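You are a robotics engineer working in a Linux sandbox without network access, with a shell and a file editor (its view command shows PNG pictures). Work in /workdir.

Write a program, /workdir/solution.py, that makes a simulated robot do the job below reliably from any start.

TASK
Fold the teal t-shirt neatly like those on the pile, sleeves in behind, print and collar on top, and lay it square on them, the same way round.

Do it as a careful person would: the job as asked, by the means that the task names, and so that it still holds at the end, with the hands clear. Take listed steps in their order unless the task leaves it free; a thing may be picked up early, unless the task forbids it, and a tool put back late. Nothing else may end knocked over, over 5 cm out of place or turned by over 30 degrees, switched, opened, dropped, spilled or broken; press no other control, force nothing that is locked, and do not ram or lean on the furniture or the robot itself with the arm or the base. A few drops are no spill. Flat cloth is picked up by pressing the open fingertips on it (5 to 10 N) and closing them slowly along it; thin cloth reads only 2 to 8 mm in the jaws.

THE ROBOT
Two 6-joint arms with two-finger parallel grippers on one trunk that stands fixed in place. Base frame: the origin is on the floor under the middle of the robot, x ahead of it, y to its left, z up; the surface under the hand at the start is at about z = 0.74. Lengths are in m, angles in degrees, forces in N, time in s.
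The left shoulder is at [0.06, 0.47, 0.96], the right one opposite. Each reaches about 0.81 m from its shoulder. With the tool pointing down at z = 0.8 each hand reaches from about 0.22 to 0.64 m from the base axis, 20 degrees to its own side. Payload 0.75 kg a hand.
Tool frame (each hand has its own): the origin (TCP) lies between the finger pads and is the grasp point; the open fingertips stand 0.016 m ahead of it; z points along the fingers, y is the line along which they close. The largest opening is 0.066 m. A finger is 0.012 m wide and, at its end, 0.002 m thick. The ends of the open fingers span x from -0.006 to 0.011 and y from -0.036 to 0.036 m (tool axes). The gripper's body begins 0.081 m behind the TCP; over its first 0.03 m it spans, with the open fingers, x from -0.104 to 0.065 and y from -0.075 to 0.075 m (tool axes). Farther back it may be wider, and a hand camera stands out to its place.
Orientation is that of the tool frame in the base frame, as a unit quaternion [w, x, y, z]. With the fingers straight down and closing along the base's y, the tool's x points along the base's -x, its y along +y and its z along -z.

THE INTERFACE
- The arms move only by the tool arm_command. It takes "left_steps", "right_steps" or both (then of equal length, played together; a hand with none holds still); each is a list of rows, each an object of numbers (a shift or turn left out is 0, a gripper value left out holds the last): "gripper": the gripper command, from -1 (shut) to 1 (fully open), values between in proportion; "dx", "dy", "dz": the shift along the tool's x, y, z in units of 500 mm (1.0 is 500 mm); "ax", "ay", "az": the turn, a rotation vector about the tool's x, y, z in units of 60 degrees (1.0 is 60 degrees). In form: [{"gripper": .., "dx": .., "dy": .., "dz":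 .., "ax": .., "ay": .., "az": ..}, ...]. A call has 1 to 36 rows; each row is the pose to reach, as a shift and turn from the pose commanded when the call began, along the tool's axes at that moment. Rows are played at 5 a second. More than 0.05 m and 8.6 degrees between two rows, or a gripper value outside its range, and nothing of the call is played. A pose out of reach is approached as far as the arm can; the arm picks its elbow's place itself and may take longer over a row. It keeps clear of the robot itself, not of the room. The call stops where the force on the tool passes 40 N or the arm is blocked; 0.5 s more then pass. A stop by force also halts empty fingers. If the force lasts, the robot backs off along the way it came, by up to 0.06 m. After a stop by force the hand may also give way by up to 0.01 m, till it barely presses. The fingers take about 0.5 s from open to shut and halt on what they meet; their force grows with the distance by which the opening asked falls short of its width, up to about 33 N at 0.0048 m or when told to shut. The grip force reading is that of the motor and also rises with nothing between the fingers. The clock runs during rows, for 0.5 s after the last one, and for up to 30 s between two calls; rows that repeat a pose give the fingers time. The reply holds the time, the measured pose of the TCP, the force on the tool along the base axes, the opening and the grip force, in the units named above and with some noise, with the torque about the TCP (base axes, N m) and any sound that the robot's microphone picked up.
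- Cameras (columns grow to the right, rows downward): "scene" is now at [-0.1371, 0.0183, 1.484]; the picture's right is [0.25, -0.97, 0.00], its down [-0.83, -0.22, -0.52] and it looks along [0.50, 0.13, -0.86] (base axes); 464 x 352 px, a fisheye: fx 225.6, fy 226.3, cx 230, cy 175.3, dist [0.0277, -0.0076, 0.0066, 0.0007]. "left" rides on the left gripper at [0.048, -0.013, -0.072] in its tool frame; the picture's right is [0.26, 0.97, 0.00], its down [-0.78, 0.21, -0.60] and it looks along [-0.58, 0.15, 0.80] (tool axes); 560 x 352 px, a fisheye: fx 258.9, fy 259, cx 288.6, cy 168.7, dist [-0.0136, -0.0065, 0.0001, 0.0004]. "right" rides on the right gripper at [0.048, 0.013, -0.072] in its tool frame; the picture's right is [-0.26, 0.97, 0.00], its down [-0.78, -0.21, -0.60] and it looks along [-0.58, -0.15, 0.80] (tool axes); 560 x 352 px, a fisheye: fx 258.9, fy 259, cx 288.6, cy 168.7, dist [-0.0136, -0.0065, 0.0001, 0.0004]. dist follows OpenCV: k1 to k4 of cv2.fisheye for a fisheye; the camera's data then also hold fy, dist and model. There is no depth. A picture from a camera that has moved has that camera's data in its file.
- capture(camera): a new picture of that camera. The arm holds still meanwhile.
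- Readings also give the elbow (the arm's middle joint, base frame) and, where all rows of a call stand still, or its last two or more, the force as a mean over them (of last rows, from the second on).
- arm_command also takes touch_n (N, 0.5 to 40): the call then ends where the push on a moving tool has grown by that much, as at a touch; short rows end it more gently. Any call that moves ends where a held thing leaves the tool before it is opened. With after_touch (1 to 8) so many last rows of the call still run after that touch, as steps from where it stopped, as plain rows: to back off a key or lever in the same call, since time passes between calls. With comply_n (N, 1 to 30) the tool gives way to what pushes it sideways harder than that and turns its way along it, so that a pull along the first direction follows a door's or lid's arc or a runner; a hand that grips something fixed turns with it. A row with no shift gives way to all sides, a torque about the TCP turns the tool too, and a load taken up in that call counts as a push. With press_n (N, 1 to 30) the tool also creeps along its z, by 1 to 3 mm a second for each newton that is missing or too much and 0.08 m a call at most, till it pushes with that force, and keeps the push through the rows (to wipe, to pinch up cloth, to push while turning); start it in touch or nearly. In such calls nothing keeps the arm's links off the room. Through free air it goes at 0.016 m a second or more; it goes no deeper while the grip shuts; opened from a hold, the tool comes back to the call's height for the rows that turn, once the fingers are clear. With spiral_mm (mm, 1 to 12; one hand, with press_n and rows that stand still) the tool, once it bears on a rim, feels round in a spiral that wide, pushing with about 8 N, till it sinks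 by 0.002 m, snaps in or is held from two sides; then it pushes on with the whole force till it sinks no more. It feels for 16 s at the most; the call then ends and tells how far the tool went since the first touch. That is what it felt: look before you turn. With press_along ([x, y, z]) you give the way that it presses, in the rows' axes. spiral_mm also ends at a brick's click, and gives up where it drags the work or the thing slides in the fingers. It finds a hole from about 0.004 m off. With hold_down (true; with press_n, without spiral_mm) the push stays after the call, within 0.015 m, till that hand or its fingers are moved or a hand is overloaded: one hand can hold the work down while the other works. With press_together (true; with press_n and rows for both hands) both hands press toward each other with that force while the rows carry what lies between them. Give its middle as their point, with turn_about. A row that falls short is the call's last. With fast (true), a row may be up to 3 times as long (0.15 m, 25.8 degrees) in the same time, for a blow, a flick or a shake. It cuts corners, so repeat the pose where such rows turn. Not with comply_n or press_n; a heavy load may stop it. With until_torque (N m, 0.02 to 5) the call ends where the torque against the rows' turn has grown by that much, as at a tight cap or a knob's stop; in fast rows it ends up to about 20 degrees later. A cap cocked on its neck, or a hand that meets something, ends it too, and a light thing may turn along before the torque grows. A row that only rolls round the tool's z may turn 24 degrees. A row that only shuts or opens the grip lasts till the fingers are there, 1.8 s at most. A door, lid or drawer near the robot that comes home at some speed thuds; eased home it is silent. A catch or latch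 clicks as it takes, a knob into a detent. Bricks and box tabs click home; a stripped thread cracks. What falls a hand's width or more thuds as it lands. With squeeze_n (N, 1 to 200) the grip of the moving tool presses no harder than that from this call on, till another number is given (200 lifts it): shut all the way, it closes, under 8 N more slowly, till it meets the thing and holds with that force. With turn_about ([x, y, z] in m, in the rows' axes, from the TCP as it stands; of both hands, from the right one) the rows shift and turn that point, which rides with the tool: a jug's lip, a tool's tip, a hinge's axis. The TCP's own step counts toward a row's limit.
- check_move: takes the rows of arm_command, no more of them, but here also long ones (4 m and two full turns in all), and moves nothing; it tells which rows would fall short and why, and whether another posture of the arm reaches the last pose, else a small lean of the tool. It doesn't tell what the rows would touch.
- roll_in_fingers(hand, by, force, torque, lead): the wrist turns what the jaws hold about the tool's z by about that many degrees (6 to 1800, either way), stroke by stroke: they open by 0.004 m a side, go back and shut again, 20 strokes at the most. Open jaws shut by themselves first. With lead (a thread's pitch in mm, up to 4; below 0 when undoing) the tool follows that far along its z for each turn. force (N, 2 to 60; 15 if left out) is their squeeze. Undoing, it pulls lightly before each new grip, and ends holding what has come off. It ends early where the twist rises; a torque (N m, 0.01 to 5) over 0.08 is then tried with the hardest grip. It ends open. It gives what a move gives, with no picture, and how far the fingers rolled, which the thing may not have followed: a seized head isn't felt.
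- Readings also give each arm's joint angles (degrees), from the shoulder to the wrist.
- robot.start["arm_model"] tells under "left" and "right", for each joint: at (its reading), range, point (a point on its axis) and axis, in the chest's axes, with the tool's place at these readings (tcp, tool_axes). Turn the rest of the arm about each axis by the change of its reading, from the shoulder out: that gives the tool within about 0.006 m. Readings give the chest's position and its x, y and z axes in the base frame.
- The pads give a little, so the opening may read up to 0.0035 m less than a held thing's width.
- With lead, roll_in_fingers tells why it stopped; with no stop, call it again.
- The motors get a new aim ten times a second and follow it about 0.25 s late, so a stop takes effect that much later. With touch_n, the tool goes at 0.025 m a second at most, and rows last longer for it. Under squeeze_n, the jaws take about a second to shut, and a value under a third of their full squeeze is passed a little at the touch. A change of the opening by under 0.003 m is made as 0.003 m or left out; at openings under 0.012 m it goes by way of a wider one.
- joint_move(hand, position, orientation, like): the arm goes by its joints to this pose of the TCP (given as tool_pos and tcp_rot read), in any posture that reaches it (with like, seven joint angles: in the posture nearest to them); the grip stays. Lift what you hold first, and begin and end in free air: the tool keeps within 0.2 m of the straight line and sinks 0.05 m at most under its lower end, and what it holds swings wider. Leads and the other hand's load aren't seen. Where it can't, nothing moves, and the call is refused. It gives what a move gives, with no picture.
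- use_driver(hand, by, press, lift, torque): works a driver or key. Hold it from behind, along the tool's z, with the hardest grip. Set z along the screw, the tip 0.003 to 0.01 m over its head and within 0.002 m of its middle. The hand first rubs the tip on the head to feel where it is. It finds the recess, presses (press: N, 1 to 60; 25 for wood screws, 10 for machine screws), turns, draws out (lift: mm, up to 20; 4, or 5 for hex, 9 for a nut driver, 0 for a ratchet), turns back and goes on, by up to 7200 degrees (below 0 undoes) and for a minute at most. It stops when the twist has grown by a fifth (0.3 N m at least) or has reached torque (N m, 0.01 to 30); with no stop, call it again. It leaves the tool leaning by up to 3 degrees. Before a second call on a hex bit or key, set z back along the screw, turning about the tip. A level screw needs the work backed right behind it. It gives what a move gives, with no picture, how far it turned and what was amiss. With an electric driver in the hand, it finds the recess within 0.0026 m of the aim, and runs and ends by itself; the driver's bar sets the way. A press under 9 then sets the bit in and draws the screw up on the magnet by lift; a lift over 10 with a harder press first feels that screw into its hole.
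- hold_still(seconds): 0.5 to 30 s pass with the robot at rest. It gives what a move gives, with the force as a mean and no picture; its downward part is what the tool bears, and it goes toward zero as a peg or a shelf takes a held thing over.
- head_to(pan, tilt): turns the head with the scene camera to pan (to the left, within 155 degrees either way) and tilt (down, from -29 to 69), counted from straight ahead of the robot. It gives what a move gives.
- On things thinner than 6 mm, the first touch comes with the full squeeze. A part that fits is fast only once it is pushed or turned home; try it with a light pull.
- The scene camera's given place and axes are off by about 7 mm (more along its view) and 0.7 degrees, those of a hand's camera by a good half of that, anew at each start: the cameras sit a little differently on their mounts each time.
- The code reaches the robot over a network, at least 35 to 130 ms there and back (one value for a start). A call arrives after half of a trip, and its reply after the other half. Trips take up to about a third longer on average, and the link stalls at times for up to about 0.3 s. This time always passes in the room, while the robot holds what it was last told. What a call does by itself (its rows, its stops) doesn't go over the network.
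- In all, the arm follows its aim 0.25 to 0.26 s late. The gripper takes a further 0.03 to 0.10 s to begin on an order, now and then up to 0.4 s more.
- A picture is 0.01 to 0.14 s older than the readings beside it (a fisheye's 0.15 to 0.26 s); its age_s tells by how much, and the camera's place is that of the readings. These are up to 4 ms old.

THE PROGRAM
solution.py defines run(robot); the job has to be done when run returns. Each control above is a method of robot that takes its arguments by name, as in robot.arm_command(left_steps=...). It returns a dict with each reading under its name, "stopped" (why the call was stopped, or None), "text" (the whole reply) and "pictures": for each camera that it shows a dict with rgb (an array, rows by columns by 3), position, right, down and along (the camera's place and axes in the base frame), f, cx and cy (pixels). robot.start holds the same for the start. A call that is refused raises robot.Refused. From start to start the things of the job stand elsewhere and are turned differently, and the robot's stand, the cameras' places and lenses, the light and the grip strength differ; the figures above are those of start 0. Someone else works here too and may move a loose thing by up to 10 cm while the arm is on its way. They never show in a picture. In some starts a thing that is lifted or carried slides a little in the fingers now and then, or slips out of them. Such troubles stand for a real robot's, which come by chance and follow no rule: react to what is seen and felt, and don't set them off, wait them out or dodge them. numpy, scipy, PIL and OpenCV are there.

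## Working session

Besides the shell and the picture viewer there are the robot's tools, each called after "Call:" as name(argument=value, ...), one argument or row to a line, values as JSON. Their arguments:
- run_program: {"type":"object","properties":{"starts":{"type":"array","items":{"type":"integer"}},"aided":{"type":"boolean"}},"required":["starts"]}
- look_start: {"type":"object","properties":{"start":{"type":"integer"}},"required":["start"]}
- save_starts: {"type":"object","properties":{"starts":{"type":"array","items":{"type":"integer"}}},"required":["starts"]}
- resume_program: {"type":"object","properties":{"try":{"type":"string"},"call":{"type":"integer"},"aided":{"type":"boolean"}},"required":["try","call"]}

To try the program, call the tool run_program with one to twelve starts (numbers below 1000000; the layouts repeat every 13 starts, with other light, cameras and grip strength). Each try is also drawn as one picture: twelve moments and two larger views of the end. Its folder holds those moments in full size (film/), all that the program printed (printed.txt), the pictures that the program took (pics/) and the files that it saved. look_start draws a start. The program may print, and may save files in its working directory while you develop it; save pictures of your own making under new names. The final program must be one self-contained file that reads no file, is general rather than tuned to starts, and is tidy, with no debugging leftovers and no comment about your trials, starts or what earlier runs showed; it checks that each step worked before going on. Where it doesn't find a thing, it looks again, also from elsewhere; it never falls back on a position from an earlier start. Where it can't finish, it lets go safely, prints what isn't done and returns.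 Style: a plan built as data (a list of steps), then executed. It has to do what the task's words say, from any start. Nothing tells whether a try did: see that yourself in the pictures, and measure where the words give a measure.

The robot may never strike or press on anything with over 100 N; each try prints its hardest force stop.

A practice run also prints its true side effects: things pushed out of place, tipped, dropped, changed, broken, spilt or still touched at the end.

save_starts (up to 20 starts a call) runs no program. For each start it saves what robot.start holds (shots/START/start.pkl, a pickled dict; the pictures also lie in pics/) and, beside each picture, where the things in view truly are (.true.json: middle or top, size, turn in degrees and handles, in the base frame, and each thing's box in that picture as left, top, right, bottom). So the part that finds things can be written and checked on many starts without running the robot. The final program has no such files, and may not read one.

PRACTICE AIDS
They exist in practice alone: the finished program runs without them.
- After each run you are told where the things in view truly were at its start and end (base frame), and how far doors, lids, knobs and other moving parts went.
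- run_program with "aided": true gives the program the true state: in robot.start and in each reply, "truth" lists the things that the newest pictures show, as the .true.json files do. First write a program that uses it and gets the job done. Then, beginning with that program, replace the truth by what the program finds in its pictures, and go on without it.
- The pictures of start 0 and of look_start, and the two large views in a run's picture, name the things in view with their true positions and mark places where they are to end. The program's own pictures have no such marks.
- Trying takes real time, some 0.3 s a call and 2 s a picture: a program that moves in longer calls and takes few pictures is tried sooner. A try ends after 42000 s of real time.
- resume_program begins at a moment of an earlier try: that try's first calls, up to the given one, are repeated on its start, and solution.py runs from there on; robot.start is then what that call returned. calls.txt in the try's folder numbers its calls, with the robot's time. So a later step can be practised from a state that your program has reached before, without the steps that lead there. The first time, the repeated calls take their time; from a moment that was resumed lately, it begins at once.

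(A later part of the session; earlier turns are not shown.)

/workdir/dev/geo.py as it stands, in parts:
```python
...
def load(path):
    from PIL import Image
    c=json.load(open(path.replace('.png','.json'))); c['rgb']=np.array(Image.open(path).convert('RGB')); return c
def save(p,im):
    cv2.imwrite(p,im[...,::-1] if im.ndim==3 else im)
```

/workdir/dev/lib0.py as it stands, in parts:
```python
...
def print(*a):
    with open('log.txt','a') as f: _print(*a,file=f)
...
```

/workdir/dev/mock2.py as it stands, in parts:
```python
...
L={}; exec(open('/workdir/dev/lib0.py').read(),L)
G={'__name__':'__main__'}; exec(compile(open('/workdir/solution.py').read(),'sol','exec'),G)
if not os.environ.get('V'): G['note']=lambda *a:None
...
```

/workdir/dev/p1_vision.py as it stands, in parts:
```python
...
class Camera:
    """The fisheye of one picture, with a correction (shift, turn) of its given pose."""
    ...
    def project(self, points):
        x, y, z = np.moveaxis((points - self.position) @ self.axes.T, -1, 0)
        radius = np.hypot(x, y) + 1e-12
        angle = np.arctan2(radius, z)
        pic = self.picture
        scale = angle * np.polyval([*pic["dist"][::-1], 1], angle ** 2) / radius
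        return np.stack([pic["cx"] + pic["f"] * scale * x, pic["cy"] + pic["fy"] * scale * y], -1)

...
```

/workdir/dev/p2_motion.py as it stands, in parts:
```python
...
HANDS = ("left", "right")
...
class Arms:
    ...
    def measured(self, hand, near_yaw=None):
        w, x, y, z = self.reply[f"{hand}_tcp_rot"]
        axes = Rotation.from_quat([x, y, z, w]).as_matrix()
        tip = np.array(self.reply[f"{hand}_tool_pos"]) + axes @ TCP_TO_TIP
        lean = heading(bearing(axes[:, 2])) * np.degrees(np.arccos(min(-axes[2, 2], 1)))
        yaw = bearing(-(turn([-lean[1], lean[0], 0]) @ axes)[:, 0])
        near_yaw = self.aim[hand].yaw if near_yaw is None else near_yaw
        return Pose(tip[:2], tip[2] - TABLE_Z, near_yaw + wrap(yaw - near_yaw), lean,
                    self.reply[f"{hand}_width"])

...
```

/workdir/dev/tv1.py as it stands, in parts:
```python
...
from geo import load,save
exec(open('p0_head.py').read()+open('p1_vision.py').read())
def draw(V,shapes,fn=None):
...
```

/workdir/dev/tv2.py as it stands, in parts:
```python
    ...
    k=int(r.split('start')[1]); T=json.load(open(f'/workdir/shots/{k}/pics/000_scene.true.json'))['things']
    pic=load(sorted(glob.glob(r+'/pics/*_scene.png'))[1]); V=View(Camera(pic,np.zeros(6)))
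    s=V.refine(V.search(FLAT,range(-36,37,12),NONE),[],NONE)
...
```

View /workdir/dev/t2.png

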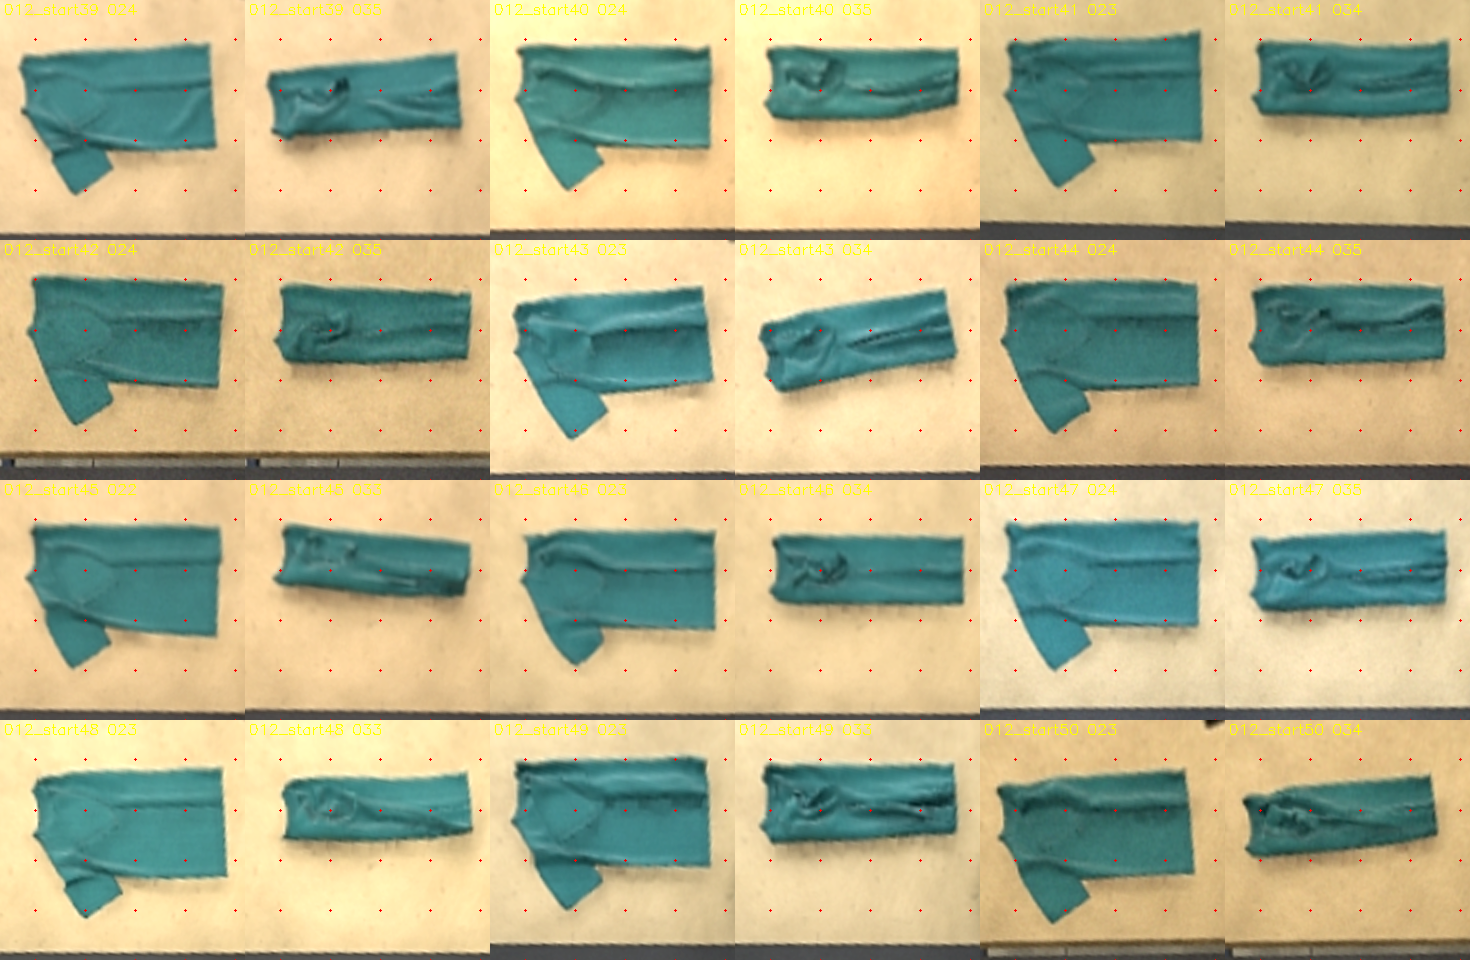

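View /workdir/dev/t.png

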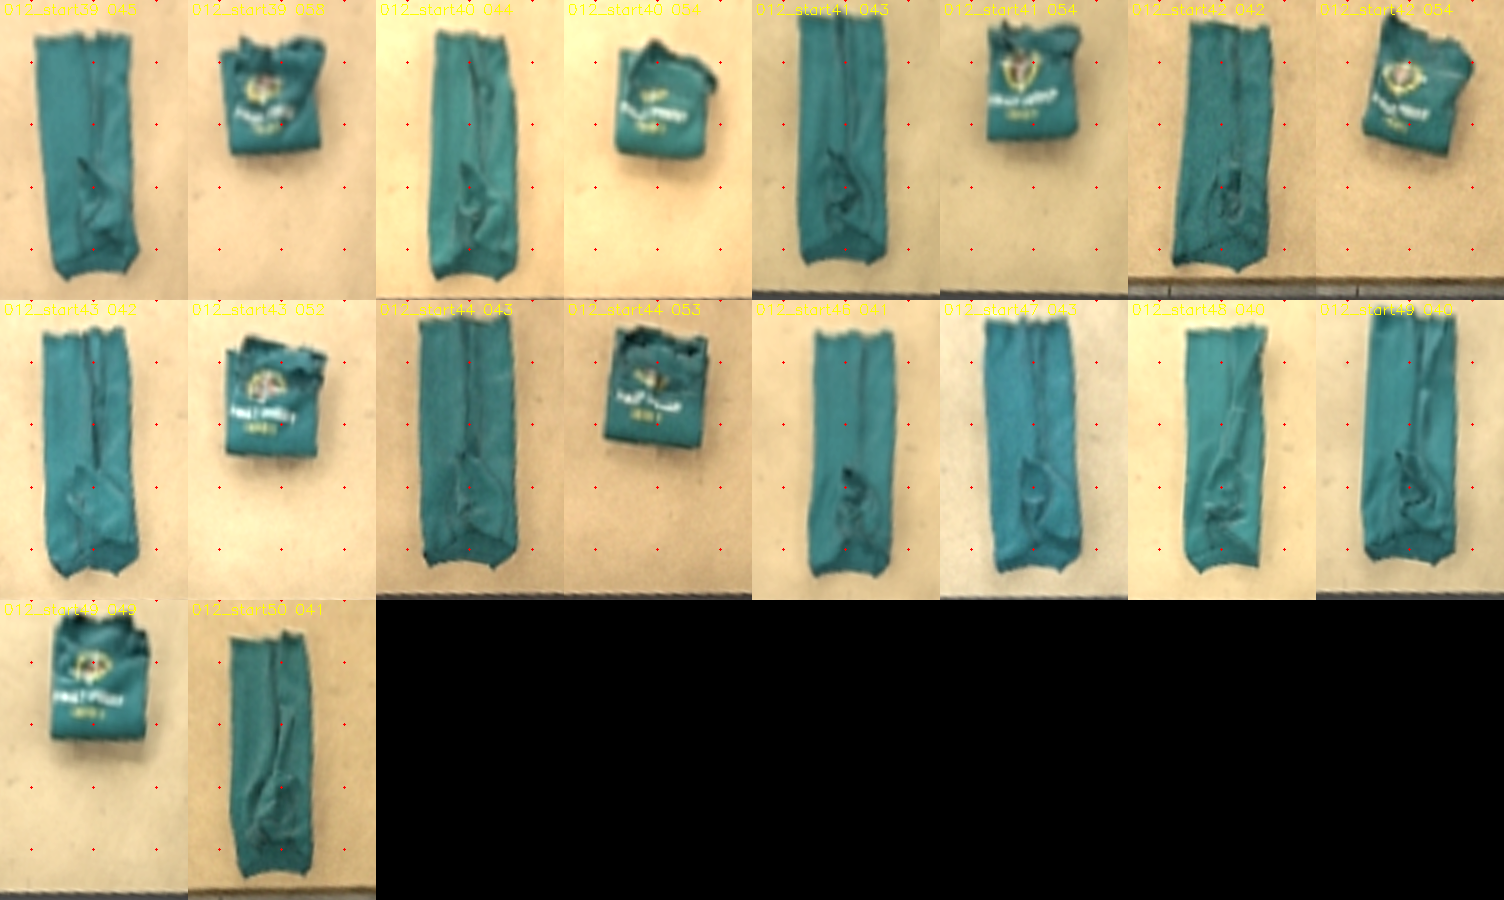

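```bash
cd /workdir/dev; RES=0.0009 H=0.15 python3 fin.py 012 4 right:1; for s in 39 40 41 42 43 44 45 46 47 48 49 50; do echo $s $(grep "^shirt" ../runs/012_start$s/log.txt | sed -n '4,7p' | sed 's/shirt xy=//; s/ fl=[^ ]*//; s/l=0.300 //; s/len=0.385//; s/\[.*//' ); done; grep -v "^TOP\|^TRUTH" ../runs/012_start48/log.txt | grep -A14 "== fold_half" | cut -c1-170|head -8;  grep -v "^TOP\|^TRUTH" ../runs/012_start45/log.txt | grep -A14 "== turn_strip" | cut -c1-170|head -5; grep -v "^TOP\|^TRUTH" ../runs/012_start50/log.txt | grep -A14 "== fold_half" | cut -c1-170|head -9
```

```text
39 (0.534,0.014) yaw=92.5 r=0.052 fr=-0.027 (0.489,0.023) yaw=91.8 l=0.067 r=0.067 fr=-0.071 (0.452,-0.004) yaw=183.4 l=0.070 r=0.070 fr=-0.029 (0.529,0.003) yaw=5.3 l=0.071 r=0.071 fr=0.000 len=0.188
40 (0.533,0.021) yaw=89.6 r=0.046 fr=0.006 (0.509,0.003) yaw=89.3 l=0.063 r=0.063 fr=0.004 (0.441,-0.006) yaw=179.8 l=0.066 r=0.066 fr=0.031 (0.502,-0.005) yaw=-3.9 l=0.070 r=0.070 fr=0.000 len=0.188
41 (0.531,0.023) yaw=91.6 r=0.053 fr=-0.009 (0.498,0.017) yaw=90.9 l=0.072 r=0.072 fr=0.041 (0.460,0.006) yaw=180.0 l=0.068 r=0.068 fr=0.008 (0.540,0.002) yaw=-1.5 l=0.068 r=0.068 fr=0.000 len=0.173
42 (0.535,0.029) yaw=89.7 r=0.052 fr=0.045 (0.493,0.023) yaw=89.6 l=0.072 r=0.072 fr=0.045 (0.452,0.005) yaw=176.4 l=0.068 r=0.068 fr=0.024 (0.537,0.001) yaw=-12.4 l=0.069 r=0.069 fr=0.000 len=0.168
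43 (0.527,0.025) yaw=97.5 r=0.045 fr=0.068 (0.480,0.024) yaw=99.9 l=0.068 r=0.068 fr=0.004 (0.459,0.002) yaw=181.8 l=0.068 r=0.068 fr=0.013 (0.519,0.009) yaw=-0.7 l=0.071 r=0.071 fr=0.000 len=0.188
44 (0.517,0.029) yaw=92.8 r=0.064 fr=0.021 (0.493,0.023) yaw=90.8 l=0.076 r=0.076 fr=0.019 (0.457,0.003) yaw=181.0 l=0.074 r=0.074 fr=0.004 (0.521,0.001) yaw=-7.4 l=0.075 r=0.075 fr=0.000 len=0.189
45 (0.554,0.026) yaw=87.5 r=0.039 fr=-0.035 (0.449,0.009) yaw=96.4 l=0.126 r=0.126 fr=0.213
46 (0.543,0.015) yaw=88.1 r=0.037 fr=-0.023 (0.503,0.014) yaw=89.2 l=0.065 r=0.065 fr=-0.006 (0.462,-0.006) yaw=178.1 l=0.064 r=0.064 fr=-0.004
47 (0.526,0.023) yaw=91.8 r=0.058 fr=0.004 (0.488,0.018) yaw=92.1 l=0.070 r=0.070 fr=-0.021 (0.458,-0.001) yaw=182.6 l=0.069 r=0.069 fr=-0.004
48 (0.548,0.022) yaw=92.2 r=0.033 fr=0.013 (0.505,0.020) yaw=92.8 l=0.062 r=0.062 fr=0.023 (0.475,0.002) yaw=179.2 l=0.060 r=0.060 fr=-0.005
49 (0.519,0.020) yaw=91.5 r=0.060 fr=0.003 (0.496,0.016) yaw=91.0 l=0.069 r=0.069 fr=0.014 (0.460,-0.007) yaw=178.5 l=0.071 r=0.071 fr=0.023 (0.542,-0.016) yaw=-2.0 l=0.073 r=0.073 fr=0.000 len=0.190
50 (0.530,0.035) yaw=97.0 r=0.049 fr=0.036 (0.497,0.032) yaw=96.7 l=0.065 r=0.065 fr=0.019 (0.474,0.004) yaw=180.5 l=0.062 r=0.062 fr=0.002
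== fold_half
 t=71.7 l aim=[0.323 0.067] h=0.021 err=[-1 -2  5] Fz=4.7 w=0.0407 r aim=[ 0.321 -0.059] h=0.021 err=[3 0 5] Fz=4.2 w=0.0396
 t=73.2 l aim=[0.324 0.07 ] h=-0.006 err=[-5 -5 12] Fz=22.4 w=0.0374 r aim=[ 0.318 -0.058] h=-0.006 err=[ 7 -2  9] Fz=19.5 w=0.0403
 t=74.2 l aim=[0.324 0.07 ] h=-0.006 err=[-5 -7 12] Fz=1.8 w=0.0133 r aim=[ 0.318 -0.058] h=-0.006 err=[1 0 9] Fz=-2.2 w=0.0032
Traceback (most recent call last):
  File "solution.py", line 664, in run
    note('==',f.__name__); f()
                           ~^^
== turn_strip
 t=63.2 l aim=[0.48  0.141] h=0.021 err=[ 0 -1  3] Fz=1.8 w=0.0382 r aim=[ 0.42  -0.087] h=0.021 err=[2 0 2] Fz=3.4 w=0.0413
 t=64.7 l aim=[0.48  0.141] h=-0.006 err=[ 2 -5 10] Fz=9.2 w=0.041 r aim=[ 0.418 -0.087] h=-0.006 err=[5 1 5] Fz=3.9 w=0.0413
 t=66.1 l aim=[0.48  0.141] h=-0.006 err=[ 2 -6 10] Fz=7.7 w=0.0378 r aim=[ 0.418 -0.087] h=-0.010 err=[5 1 8] Fz=8.2 w=0.0413
 t=68.9 l aim=[0.313 0.043] h=-0.004 err=[46 46 10] Fz=1.8 w=0.0382 r aim=[ 0.549 -0.039] h=-0.008 err=[-48 -36   6] Fz=-0.8 w=0.0398
== fold_half
 t=67.4 l aim=[0.311 0.066] h=0.021 err=[ 5 -4  7] Fz=4.2 w=0.0382 r aim=[ 0.312 -0.06 ] h=0.021 err=[4 2 5] Fz=4.2 w=0.04
 t=68.4 l aim=[0.306 0.07 ] h=-0.006 err=[ 6 -5 10] Fz=9.9 w=0.0384 r aim=[ 0.308 -0.062] h=-0.006 err=[ 9  4 13] Fz=14.7 w=0.0402
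 t=70.0 l aim=[0.306 0.07 ] h=-0.006 err=[-3 -7  8] Fz=10.4 w=0.0 r aim=[ 0.308 -0.062] h=-0.006 err=[13  5 13] Fz=12.5 w=0.0034
 t=71.9 l aim=[0.306 0.07 ] h=0.040 err=[ 3  0 -3] Fz=-7.5 w=0.04 r aim=[ 0.308 -0.062] h=0.040 err=[ 4 -2 -6] Fz=-7.3 w=0.0405
 t=73.2 l aim=[0.311 0.066] h=0.021 err=[ 0 -1  5] Fz=4.6 w=0.04 r aim=[ 0.312 -0.06 ] h=0.021 err=[-1 -2  1] Fz=4.0 w=0.0405
 t=74.7 l aim=[0.31  0.066] h=-0.006 err=[ 1 -2  9] Fz=16.1 w=0.0406 r aim=[ 0.312 -0.058] h=-0.006 err=[ 3  0 12] Fz=24.9 w=0.0405
 t=75.5 l aim=[0.31  0.066] h=-0.006 err=[-3 -5  9] Fz=0.8 w=0.0 r aim=[ 0.312 -0.058] h=-0.006 err=[ 4  3 13] Fz=-1.3 w=0.0114
Traceback (most recent call last):
```

View /workdir/dev/t.png

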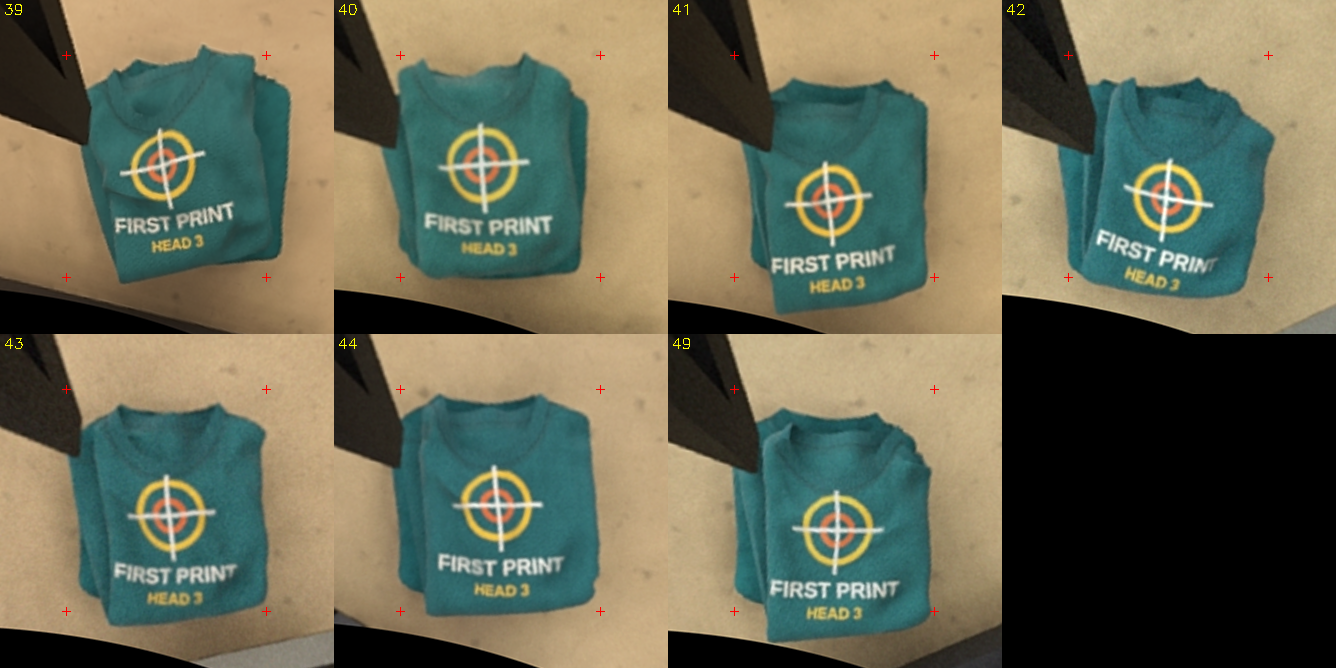

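```bash
cd /workdir/dev; cat > pf.py <<'E'
import re,glob,sys
# pf.py RUN step : height, z error, Fz, width of each call in a step
for r in sorted(glob.glob(f'/workdir/runs/{sys.argv[1]}*'),key=lambda r:int(r.split('start')[1])):
    t=open(r+'/log.txt').read()
    if '== '+sys.argv[2] not in t: continue
    t=t.split('== '+sys.argv[2])[1].split('==')[0]
    rows=[re.findall(r'h=(\S+) err=\[\s*(\S+)\s+(\S+)\s+(\S+)\] Fz=(\S+) w=(\S+)',l) for l in t.split('\n') if l.startswith(' t=')][:int(sys.argv[3])]
    print(r[-2:],' || '.join(' '.join(f"{float(x[i][0])*1000+float(x[i][3]):.0f}/{float(x[i][0])*1000:.0f}:{float(x[i][4]):.0f}"+(f"w{float(x[i][5])*1000:.1f}" if float(x[i][5])<0.02 else '') for x in rows if len(x)>i) for i in (0,1)))
E
for s in flip_over fold_side fold_half; do echo $s; python3 pf.py 012 $s 5; done; echo strip; python3 pf.py 012 turn_strip 4; tail -3 ../runs/012_start48/calls.txt; cat ../runs/012_start48/printed.txt
```

```text
flip_over
39 23/18:4 4/-9:18 4/-9:17 4/-9:13w4.2 317/324:-5w4.0 || 24/18:4 1/-9:8 1/-11:9 0/-11:10w3.4 313/321:-5w3.4
40 23/18:4 0/-9:10 -1/-9:10w4.1 313/320:-5w4.1 6/3:4w4.1 || 24/18:4 4/-9:13 4/-9:11w4.6 317/324:-4w4.4 9/7:5w4.4
41 22/18:4 4/-9:18 4/-9:16w3.8 298/304:-5w3.8 9/7:4w3.8 || 25/18:4 4/-9:11 3/-9:10w4.2 294/304:-6w4.2 14/7:3w4.2
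42 23/18:4 -2/-9:5 -3/-15:13 -3/-15:11w3.6 310/317:-6w3.6 || 24/18:4 5/-9:15 5/-9:15 5/-9:14w3.3 315/325:-5w3.3
43 22/18:3 4/-9:17 3/-9:13w4.0 316/324:-6w3.6 9/7:4w4.0 || 24/18:3 4/-9:12 3/-9:9w4.0 316/324:-5w3.6 8/7:5w3.6
44 25/18:5 1/-9:9 1/-11:12 1/-11:10w3.4 294/301:-6w3.1 || 24/18:4 4/-9:12 3/-9:12 3/-9:11w3.7 295/303:-6w3.7
45 22/18:4 1/-9:9 1/-9:9w3.9 314/321:-7w3.9 4/4:4w3.9 || 24/18:3 1/-9:10 1/-9:10w3.9 313/321:-6w3.9 6/4:4w3.9
46 20/18:4 -2/-9:10 -2/-9:6w4.1 310/318:-6w4.1 3/1:4w4.1 || 24/18:4 5/-9:16 5/-9:14w4.1 315/325:-6w3.8 9/8:3w3.8
47 26/18:4 1/-9:6 1/-14:17 1/-14:13w5.0 295/301:-5w4.3 || 24/18:4 1/-9:8 1/-11:11 0/-11:12w3.8 293/301:-7w3.5
48 23/18:4 4/-9:18 4/-9:14w4.0 319/324:-4w4.0 9/7:4w4.0 || 24/18:3 3/-9:12 3/-9:13w4.0 314/323:-6w3.6 8/6:5w4.0
49 24/18:3 7/-9:20 7/-9:17w5.0 321/327:-5w4.0 12/10:4w4.3 || 25/18:4 5/-9:12 5/-9:11w4.6 319/325:-6w4.3 10/8:4w4.3
50 23/18:4 2/-9:13 1/-9:10w3.4 294/302:-5w3.3 8/5:4w3.3 || 25/18:3 5/-9:12 4/-9:11w3.0 299/305:-6w3.0 12/8:4w3.0
fold_side
39 22/18:3 1/-9:11 1/-9:11 0/-9:11w3.2 8/5:4w3.0 || 24/18:3 0/-9:7 0/-12:11 -1/-12:10w2.3 7/4:4w2.3
40 22/18:3 -1/-9:7 -1/-11:12 -1/-11:10w3.0 7/3:5w2.8 || 23/18:2 0/-9:8 1/-10:10 0/-10:9w4.6 7/4:5w4.1
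41 23/18:3 1/-9:14 1/-9:13 0/-9:12w2.7 8/5:4w2.7 || 24/18:3 0/-9:6 0/-13:13 0/-13:11w4.2 9/4:4w4.2
42 20/18:3 -2/-9:7 -2/-11:10 -2/-11:8w2.3 4/2:4w2.3 || 25/18:3 1/-9:10 1/-9:10 1/-9:9w2.6 7/5:4w2.6
43 24/18:3 2/-9:11 2/-9:10 2/-9:9w3.2 10/6:5w3.2 || 23/18:4 0/-9:9 1/-10:11 1/-10:9w4.0 7/4:4w3.2
44 23/18:2 0/-9:10 0/-9:10 0/-9:9w4.1 8/4:4w4.1 || 24/18:3 0/-9:6 -1/-12:11 0/-12:10w3.7 5/3:3w3.7
45 22/18:4 1/-9:9 1/-10:11 1/-10:9w4.3 10/5:3w4.3 || 22/18:3 0/-9:8 -1/-11:10 -1/-11:10w3.5 7/4:4w3.1
46 22/18:2 -2/-9:8 -2/-10:8 -3/-10:8w2.2 4/2:5w2.2 || 23/18:3 1/-9:7 0/-11:10 1/-11:11w2.9 6/4:4w2.9
47 22/18:2 0/-9:12 0/-9:12 0/-9:12w3.8 8/4:5w3.7 || 24/18:4 -1/-9:4 -1/-15:13 -1/-15:11w3.0 6/3:4w3.0
48 24/18:4 2/-9:11 1/-9:10w3.6 9/6:4w3.2 65/66:0 || 25/18:2 1/-9:8 0/-9:7w3.6 8/5:4w3.6 49/65:-6
49 25/18:3 4/-9:14 3/-9:12w2.6 12/8:4w2.6 51/68:-6 || 25/18:3 1/-9:9 1/-9:8w4.0 9/5:4w4.0 52/65:-7
50 25/18:3 0/-9:8 0/-11:9 -1/-11:10w3.6 8/4:5w3.6 || 22/18:3 2/-9:14 2/-9:12 1/-9:11w3.7 11/6:4w3.7
fold_half
39 25/21:4 5/-6:11 5/-6:12 5/-6:10 6/-6:7w3.4 || 29/21:4 2/-6:5 -2/-12:7 -3/-15:11 -4/-15:6w4.0
40 27/21:4 2/-6:5 1/-12:13 1/-12:10w2.5 8/5:5w2.5 || 28/21:4 5/-6:8 4/-9:12 4/-9:9w3.2 15/8:8w3.2
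41 26/21:4 4/-6:15 4/-6:14 4/-6:10w3.8 15/8:6w3.4 || 30/21:4 5/-6:6 5/-11:12 6/-11:11w4.2 20/9:5w4.2
42 28/21:4 1/-6:4 -3/-12:8 -4/-15:12 -4/-15:10w3.0 || 26/21:3 8/-6:13 8/-6:12 8/-6:12 8/-6:10w2.0
43 29/21:3 7/-6:9 8/-6:9w3.6 15/11:6w3.6 53/71:-6 || 28/21:3 6/-6:10 6/-6:8w4.3 19/10:4w4.3 55/70:-1
44 28/21:3 3/-6:8 3/-8:9 2/-8:9w3.4 8/6:5w2.4 || 27/21:4 5/-6:9 5/-7:10 4/-7:8w6.5 18/9:4w6.1
46 30/21:4 2/-6:4 -3/-12:7 -3/-15:15 -3/-15:13w4.8 || 24/21:4 5/-6:14 5/-6:14 5/-6:14 5/-6:10w2.9
47 27/21:4 3/-6:16 3/-6:15 3/-6:14w1.1 37/40:-6 || 30/21:4 5/-6:6 5/-10:16 4/-10:12w4.3 35/40:-7
48 26/21:5 6/-6:22 6/-6:2w13.3 || 26/21:4 3/-6:20 3/-6:-2w3.2
49 25/21:3 10/-6:15 10/-6:11w5.9 21/14:5w4.0 54/74:-5 || 27/21:4 7/-6:10 7/-6:6w4.6 21/11:5w4.3 70/71:2
50 28/21:4 4/-6:10 2/-6:10w0.0 37/40:-8 26/21:5 || 26/21:4 7/-6:15 7/-6:12w3.4 34/40:-7 22/21:4
strip
39 25/21:3 2/-6:8 3/-6:8 2/-6:8 || 27/21:3 1/-6:5 1/-9:5 1/-11:9
40 28/21:3 3/-6:5 2/-8:6 1/-6:6 || 26/21:4 3/-6:8 3/-6:7 8/-4:8
41 27/21:3 3/-6:7 3/-7:8 2/-5:7 || 30/21:4 4/-6:5 3/-10:8 5/-8:7
42 22/21:3 0/-6:7 0/-4:5 49/60:-6 || 23/21:3 4/-6:9 8/-4:8 39/60:-5
43 27/21:3 3/-6:6 3/-8:8 4/-6:8 || 27/21:4 3/-6:7 3/-7:8 5/-5:7
44 23/21:2 2/-6:7 3/-6:7 3/-4:7 || 26/21:4 2/-6:6 1/-9:8 6/-7:8
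45 24/21:2 4/-6:9 4/-6:8 6/-4:2 || 23/21:3 -1/-6:4 -2/-10:8 -2/-8:-1
46 25/21:2 1/-6:6 0/-4:4 49/60:-6 || 24/21:3 4/-6:9 9/-4:8 43/60:-5
47 26/21:2 3/-6:4 2/-8:8 2/-6:6 || 29/21:4 2/-6:7 2/-7:7 3/-5:4
48 26/21:3 3/-6:6 4/-4:8 49/60:-6 || 23/21:3 4/-6:8 7/-4:6 40/60:-6
49 27/21:2 5/-6:8 6/-4:12 50/60:-4 || 25/21:2 5/-6:6 10/-4:8 40/60:-5
50 24/21:2 2/-6:8 3/-4:7 48/60:-6 || 27/21:2 5/-6:7 8/-4:6 39/60:-5
35 71.7 s arm_command
36 73.2 s arm_command
37 74.2 s arm_command
ABORT fold_half ol passed its limit at 47 N (the readings are from after the stop); the commanded pose is now the measured one
```

```bash
cd /workdir; ls runs/012_start48/film | tail -5; ls runs/012_start48/pics | tail -8; python3 - <<'E'
from PIL import Image
import glob
ims=[Image.open(sorted(glob.glob(f'/workdir/runs/012_start{s}/film/*'))[-1]).convert('RGB') for s in (48,45)]
print(ims[0].size)
W=sum(i.width for i in ims); o=Image.new('RGB',(W,ims[0].height)); x=0
for i in ims: o.paste(i,(x,0)); x+=i.width
o.thumbnail((1400,700)); o.save('/workdir/dev/t.png')
E
```

```text
07_45s.png
08_55s.png
09_59s.png
10_70s.png
11_74s.png
023_scene.json
023_scene.png
029_scene.json
029_scene.png
033_scene.json
033_scene.png
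040_scene.json
040_scene.png
(640, 400)
```

View /workdir/dev/t.png

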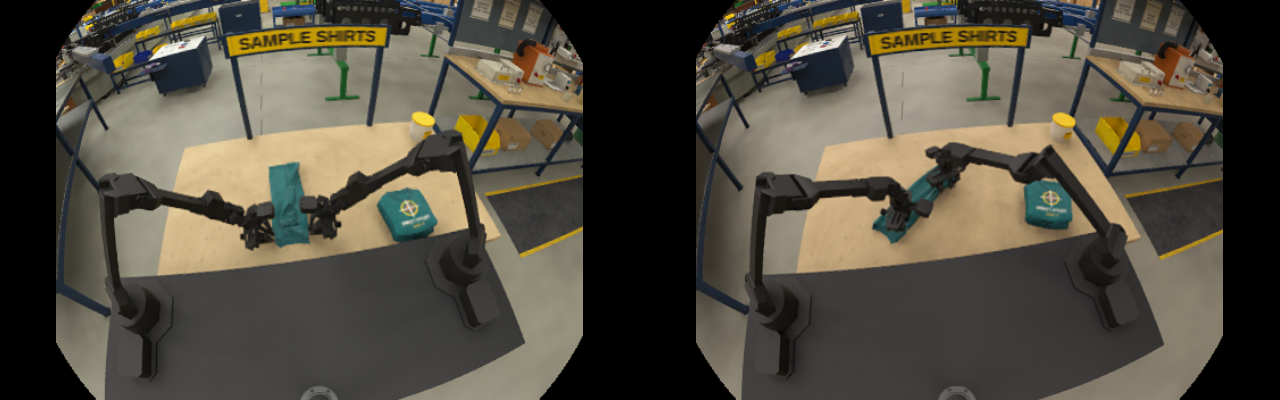

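```bash
cd /workdir/dev; cat > tc.py <<'E'
import json,glob,sys,numpy as np,cv2
exec(open('p0_head.py').read()+open('p1_vision.py').read()+open('p2_motion.py').read())
from geo import load,save
def pic(f):
    j=json.load(open(f.replace('.png','.json'))); j=j.get('camera',j); d=dict(j); d['rgb']=cv2.imread(f)[...,::-1].copy(); return d
def data(run):
    fs=sorted(glob.glob(run+'/pics/*_scene.png'))[1:]
    caps=[c for c in map(json.loads,open(run+'/caps.jsonl')) if c['cam']=='scene']
    return [(pic(f),c) for f,c in zip(fs,caps)]
def tips(c,hand):
    w,x,y,z=c[hand+'_tcp_rot']; R=Rotation.from_quat([x,y,z,w]).as_matrix(); p=np.array(c[hand+'_tool_pos'])
    return p,R
if __name__=='__main__':
    rows=[]
    for run in sorted(glob.glob('/workdir/runs/009*'))[:6]:
        D=data(run); ims=[]
        for P,c in D[2:4]:
            cam=Camera(P,np.zeros(6))
            for hand in HANDS:
                p,R=tips(c,hand); T=np.array([p+R@[0.0025,s*0.034,0.016] for s in (1,-1)]); uv=cam.project(T); m=np.int32(uv.mean(0))
                im=cv2.resize(P['rgb'][m[1]-30:m[1]+14,m[0]-24:m[0]+24],None,fx=5,fy=5,interpolation=cv2.INTER_CUBIC)
                for q in uv: cv2.circle(im,tuple(np.int32((q-m+[24,30]+0.5)*5)),2,(255,0,0),-1)
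                ims.append(im)
        rows.append(np.hstack(ims))
    save('t.png',np.vstack([np.hstack(rows[i:i+2]) for i in (0,2,4)])[:,:1920])
E
python3 tc.py; python3 -c "
import json;print(json.load(open('/workdir/runs/009_start26/pics/005_scene.json')))" | cut -c1-600
```

```text
{'position': [-0.1281, -0.0139, 1.493], 'right': [-0.1726, -0.985, 0.0], 'down': [-0.776, 0.136, -0.6158], 'along': [0.6066, -0.1063, -0.7879], 'f': 225.6, 'cx': 230.0, 'cy': 175.3, 'fy': 226.3, 'dist': [0.0277, -0.0076, 0.0066, 0.0007], 'model': 'fisheye', 'age_s': 0.217}Traceback (most recent call last):
  File "/workdir/dev/tc.py", line 20, in <module>
    p,R=tips(c,hand); T=np.array([p+R@[0.0025,s*0.034,0.016] for s in (1,-1)]); uv=cam.project(T); m=np.int32(uv.mean(0))
        ~~~~^^^^^^^^
  File "/workdir/dev/tc.py", line 11, in tips
    w,x,y,z=c[hand+'_tcp_rot']; R=Rotation.from_quat([x,y,z,w]).as_matrix(); p=np.array(c[hand+'_tool_pos'])
            ~^^^^^^^^^^^^^^^^^
KeyError: 'left_tcp_rot'
```

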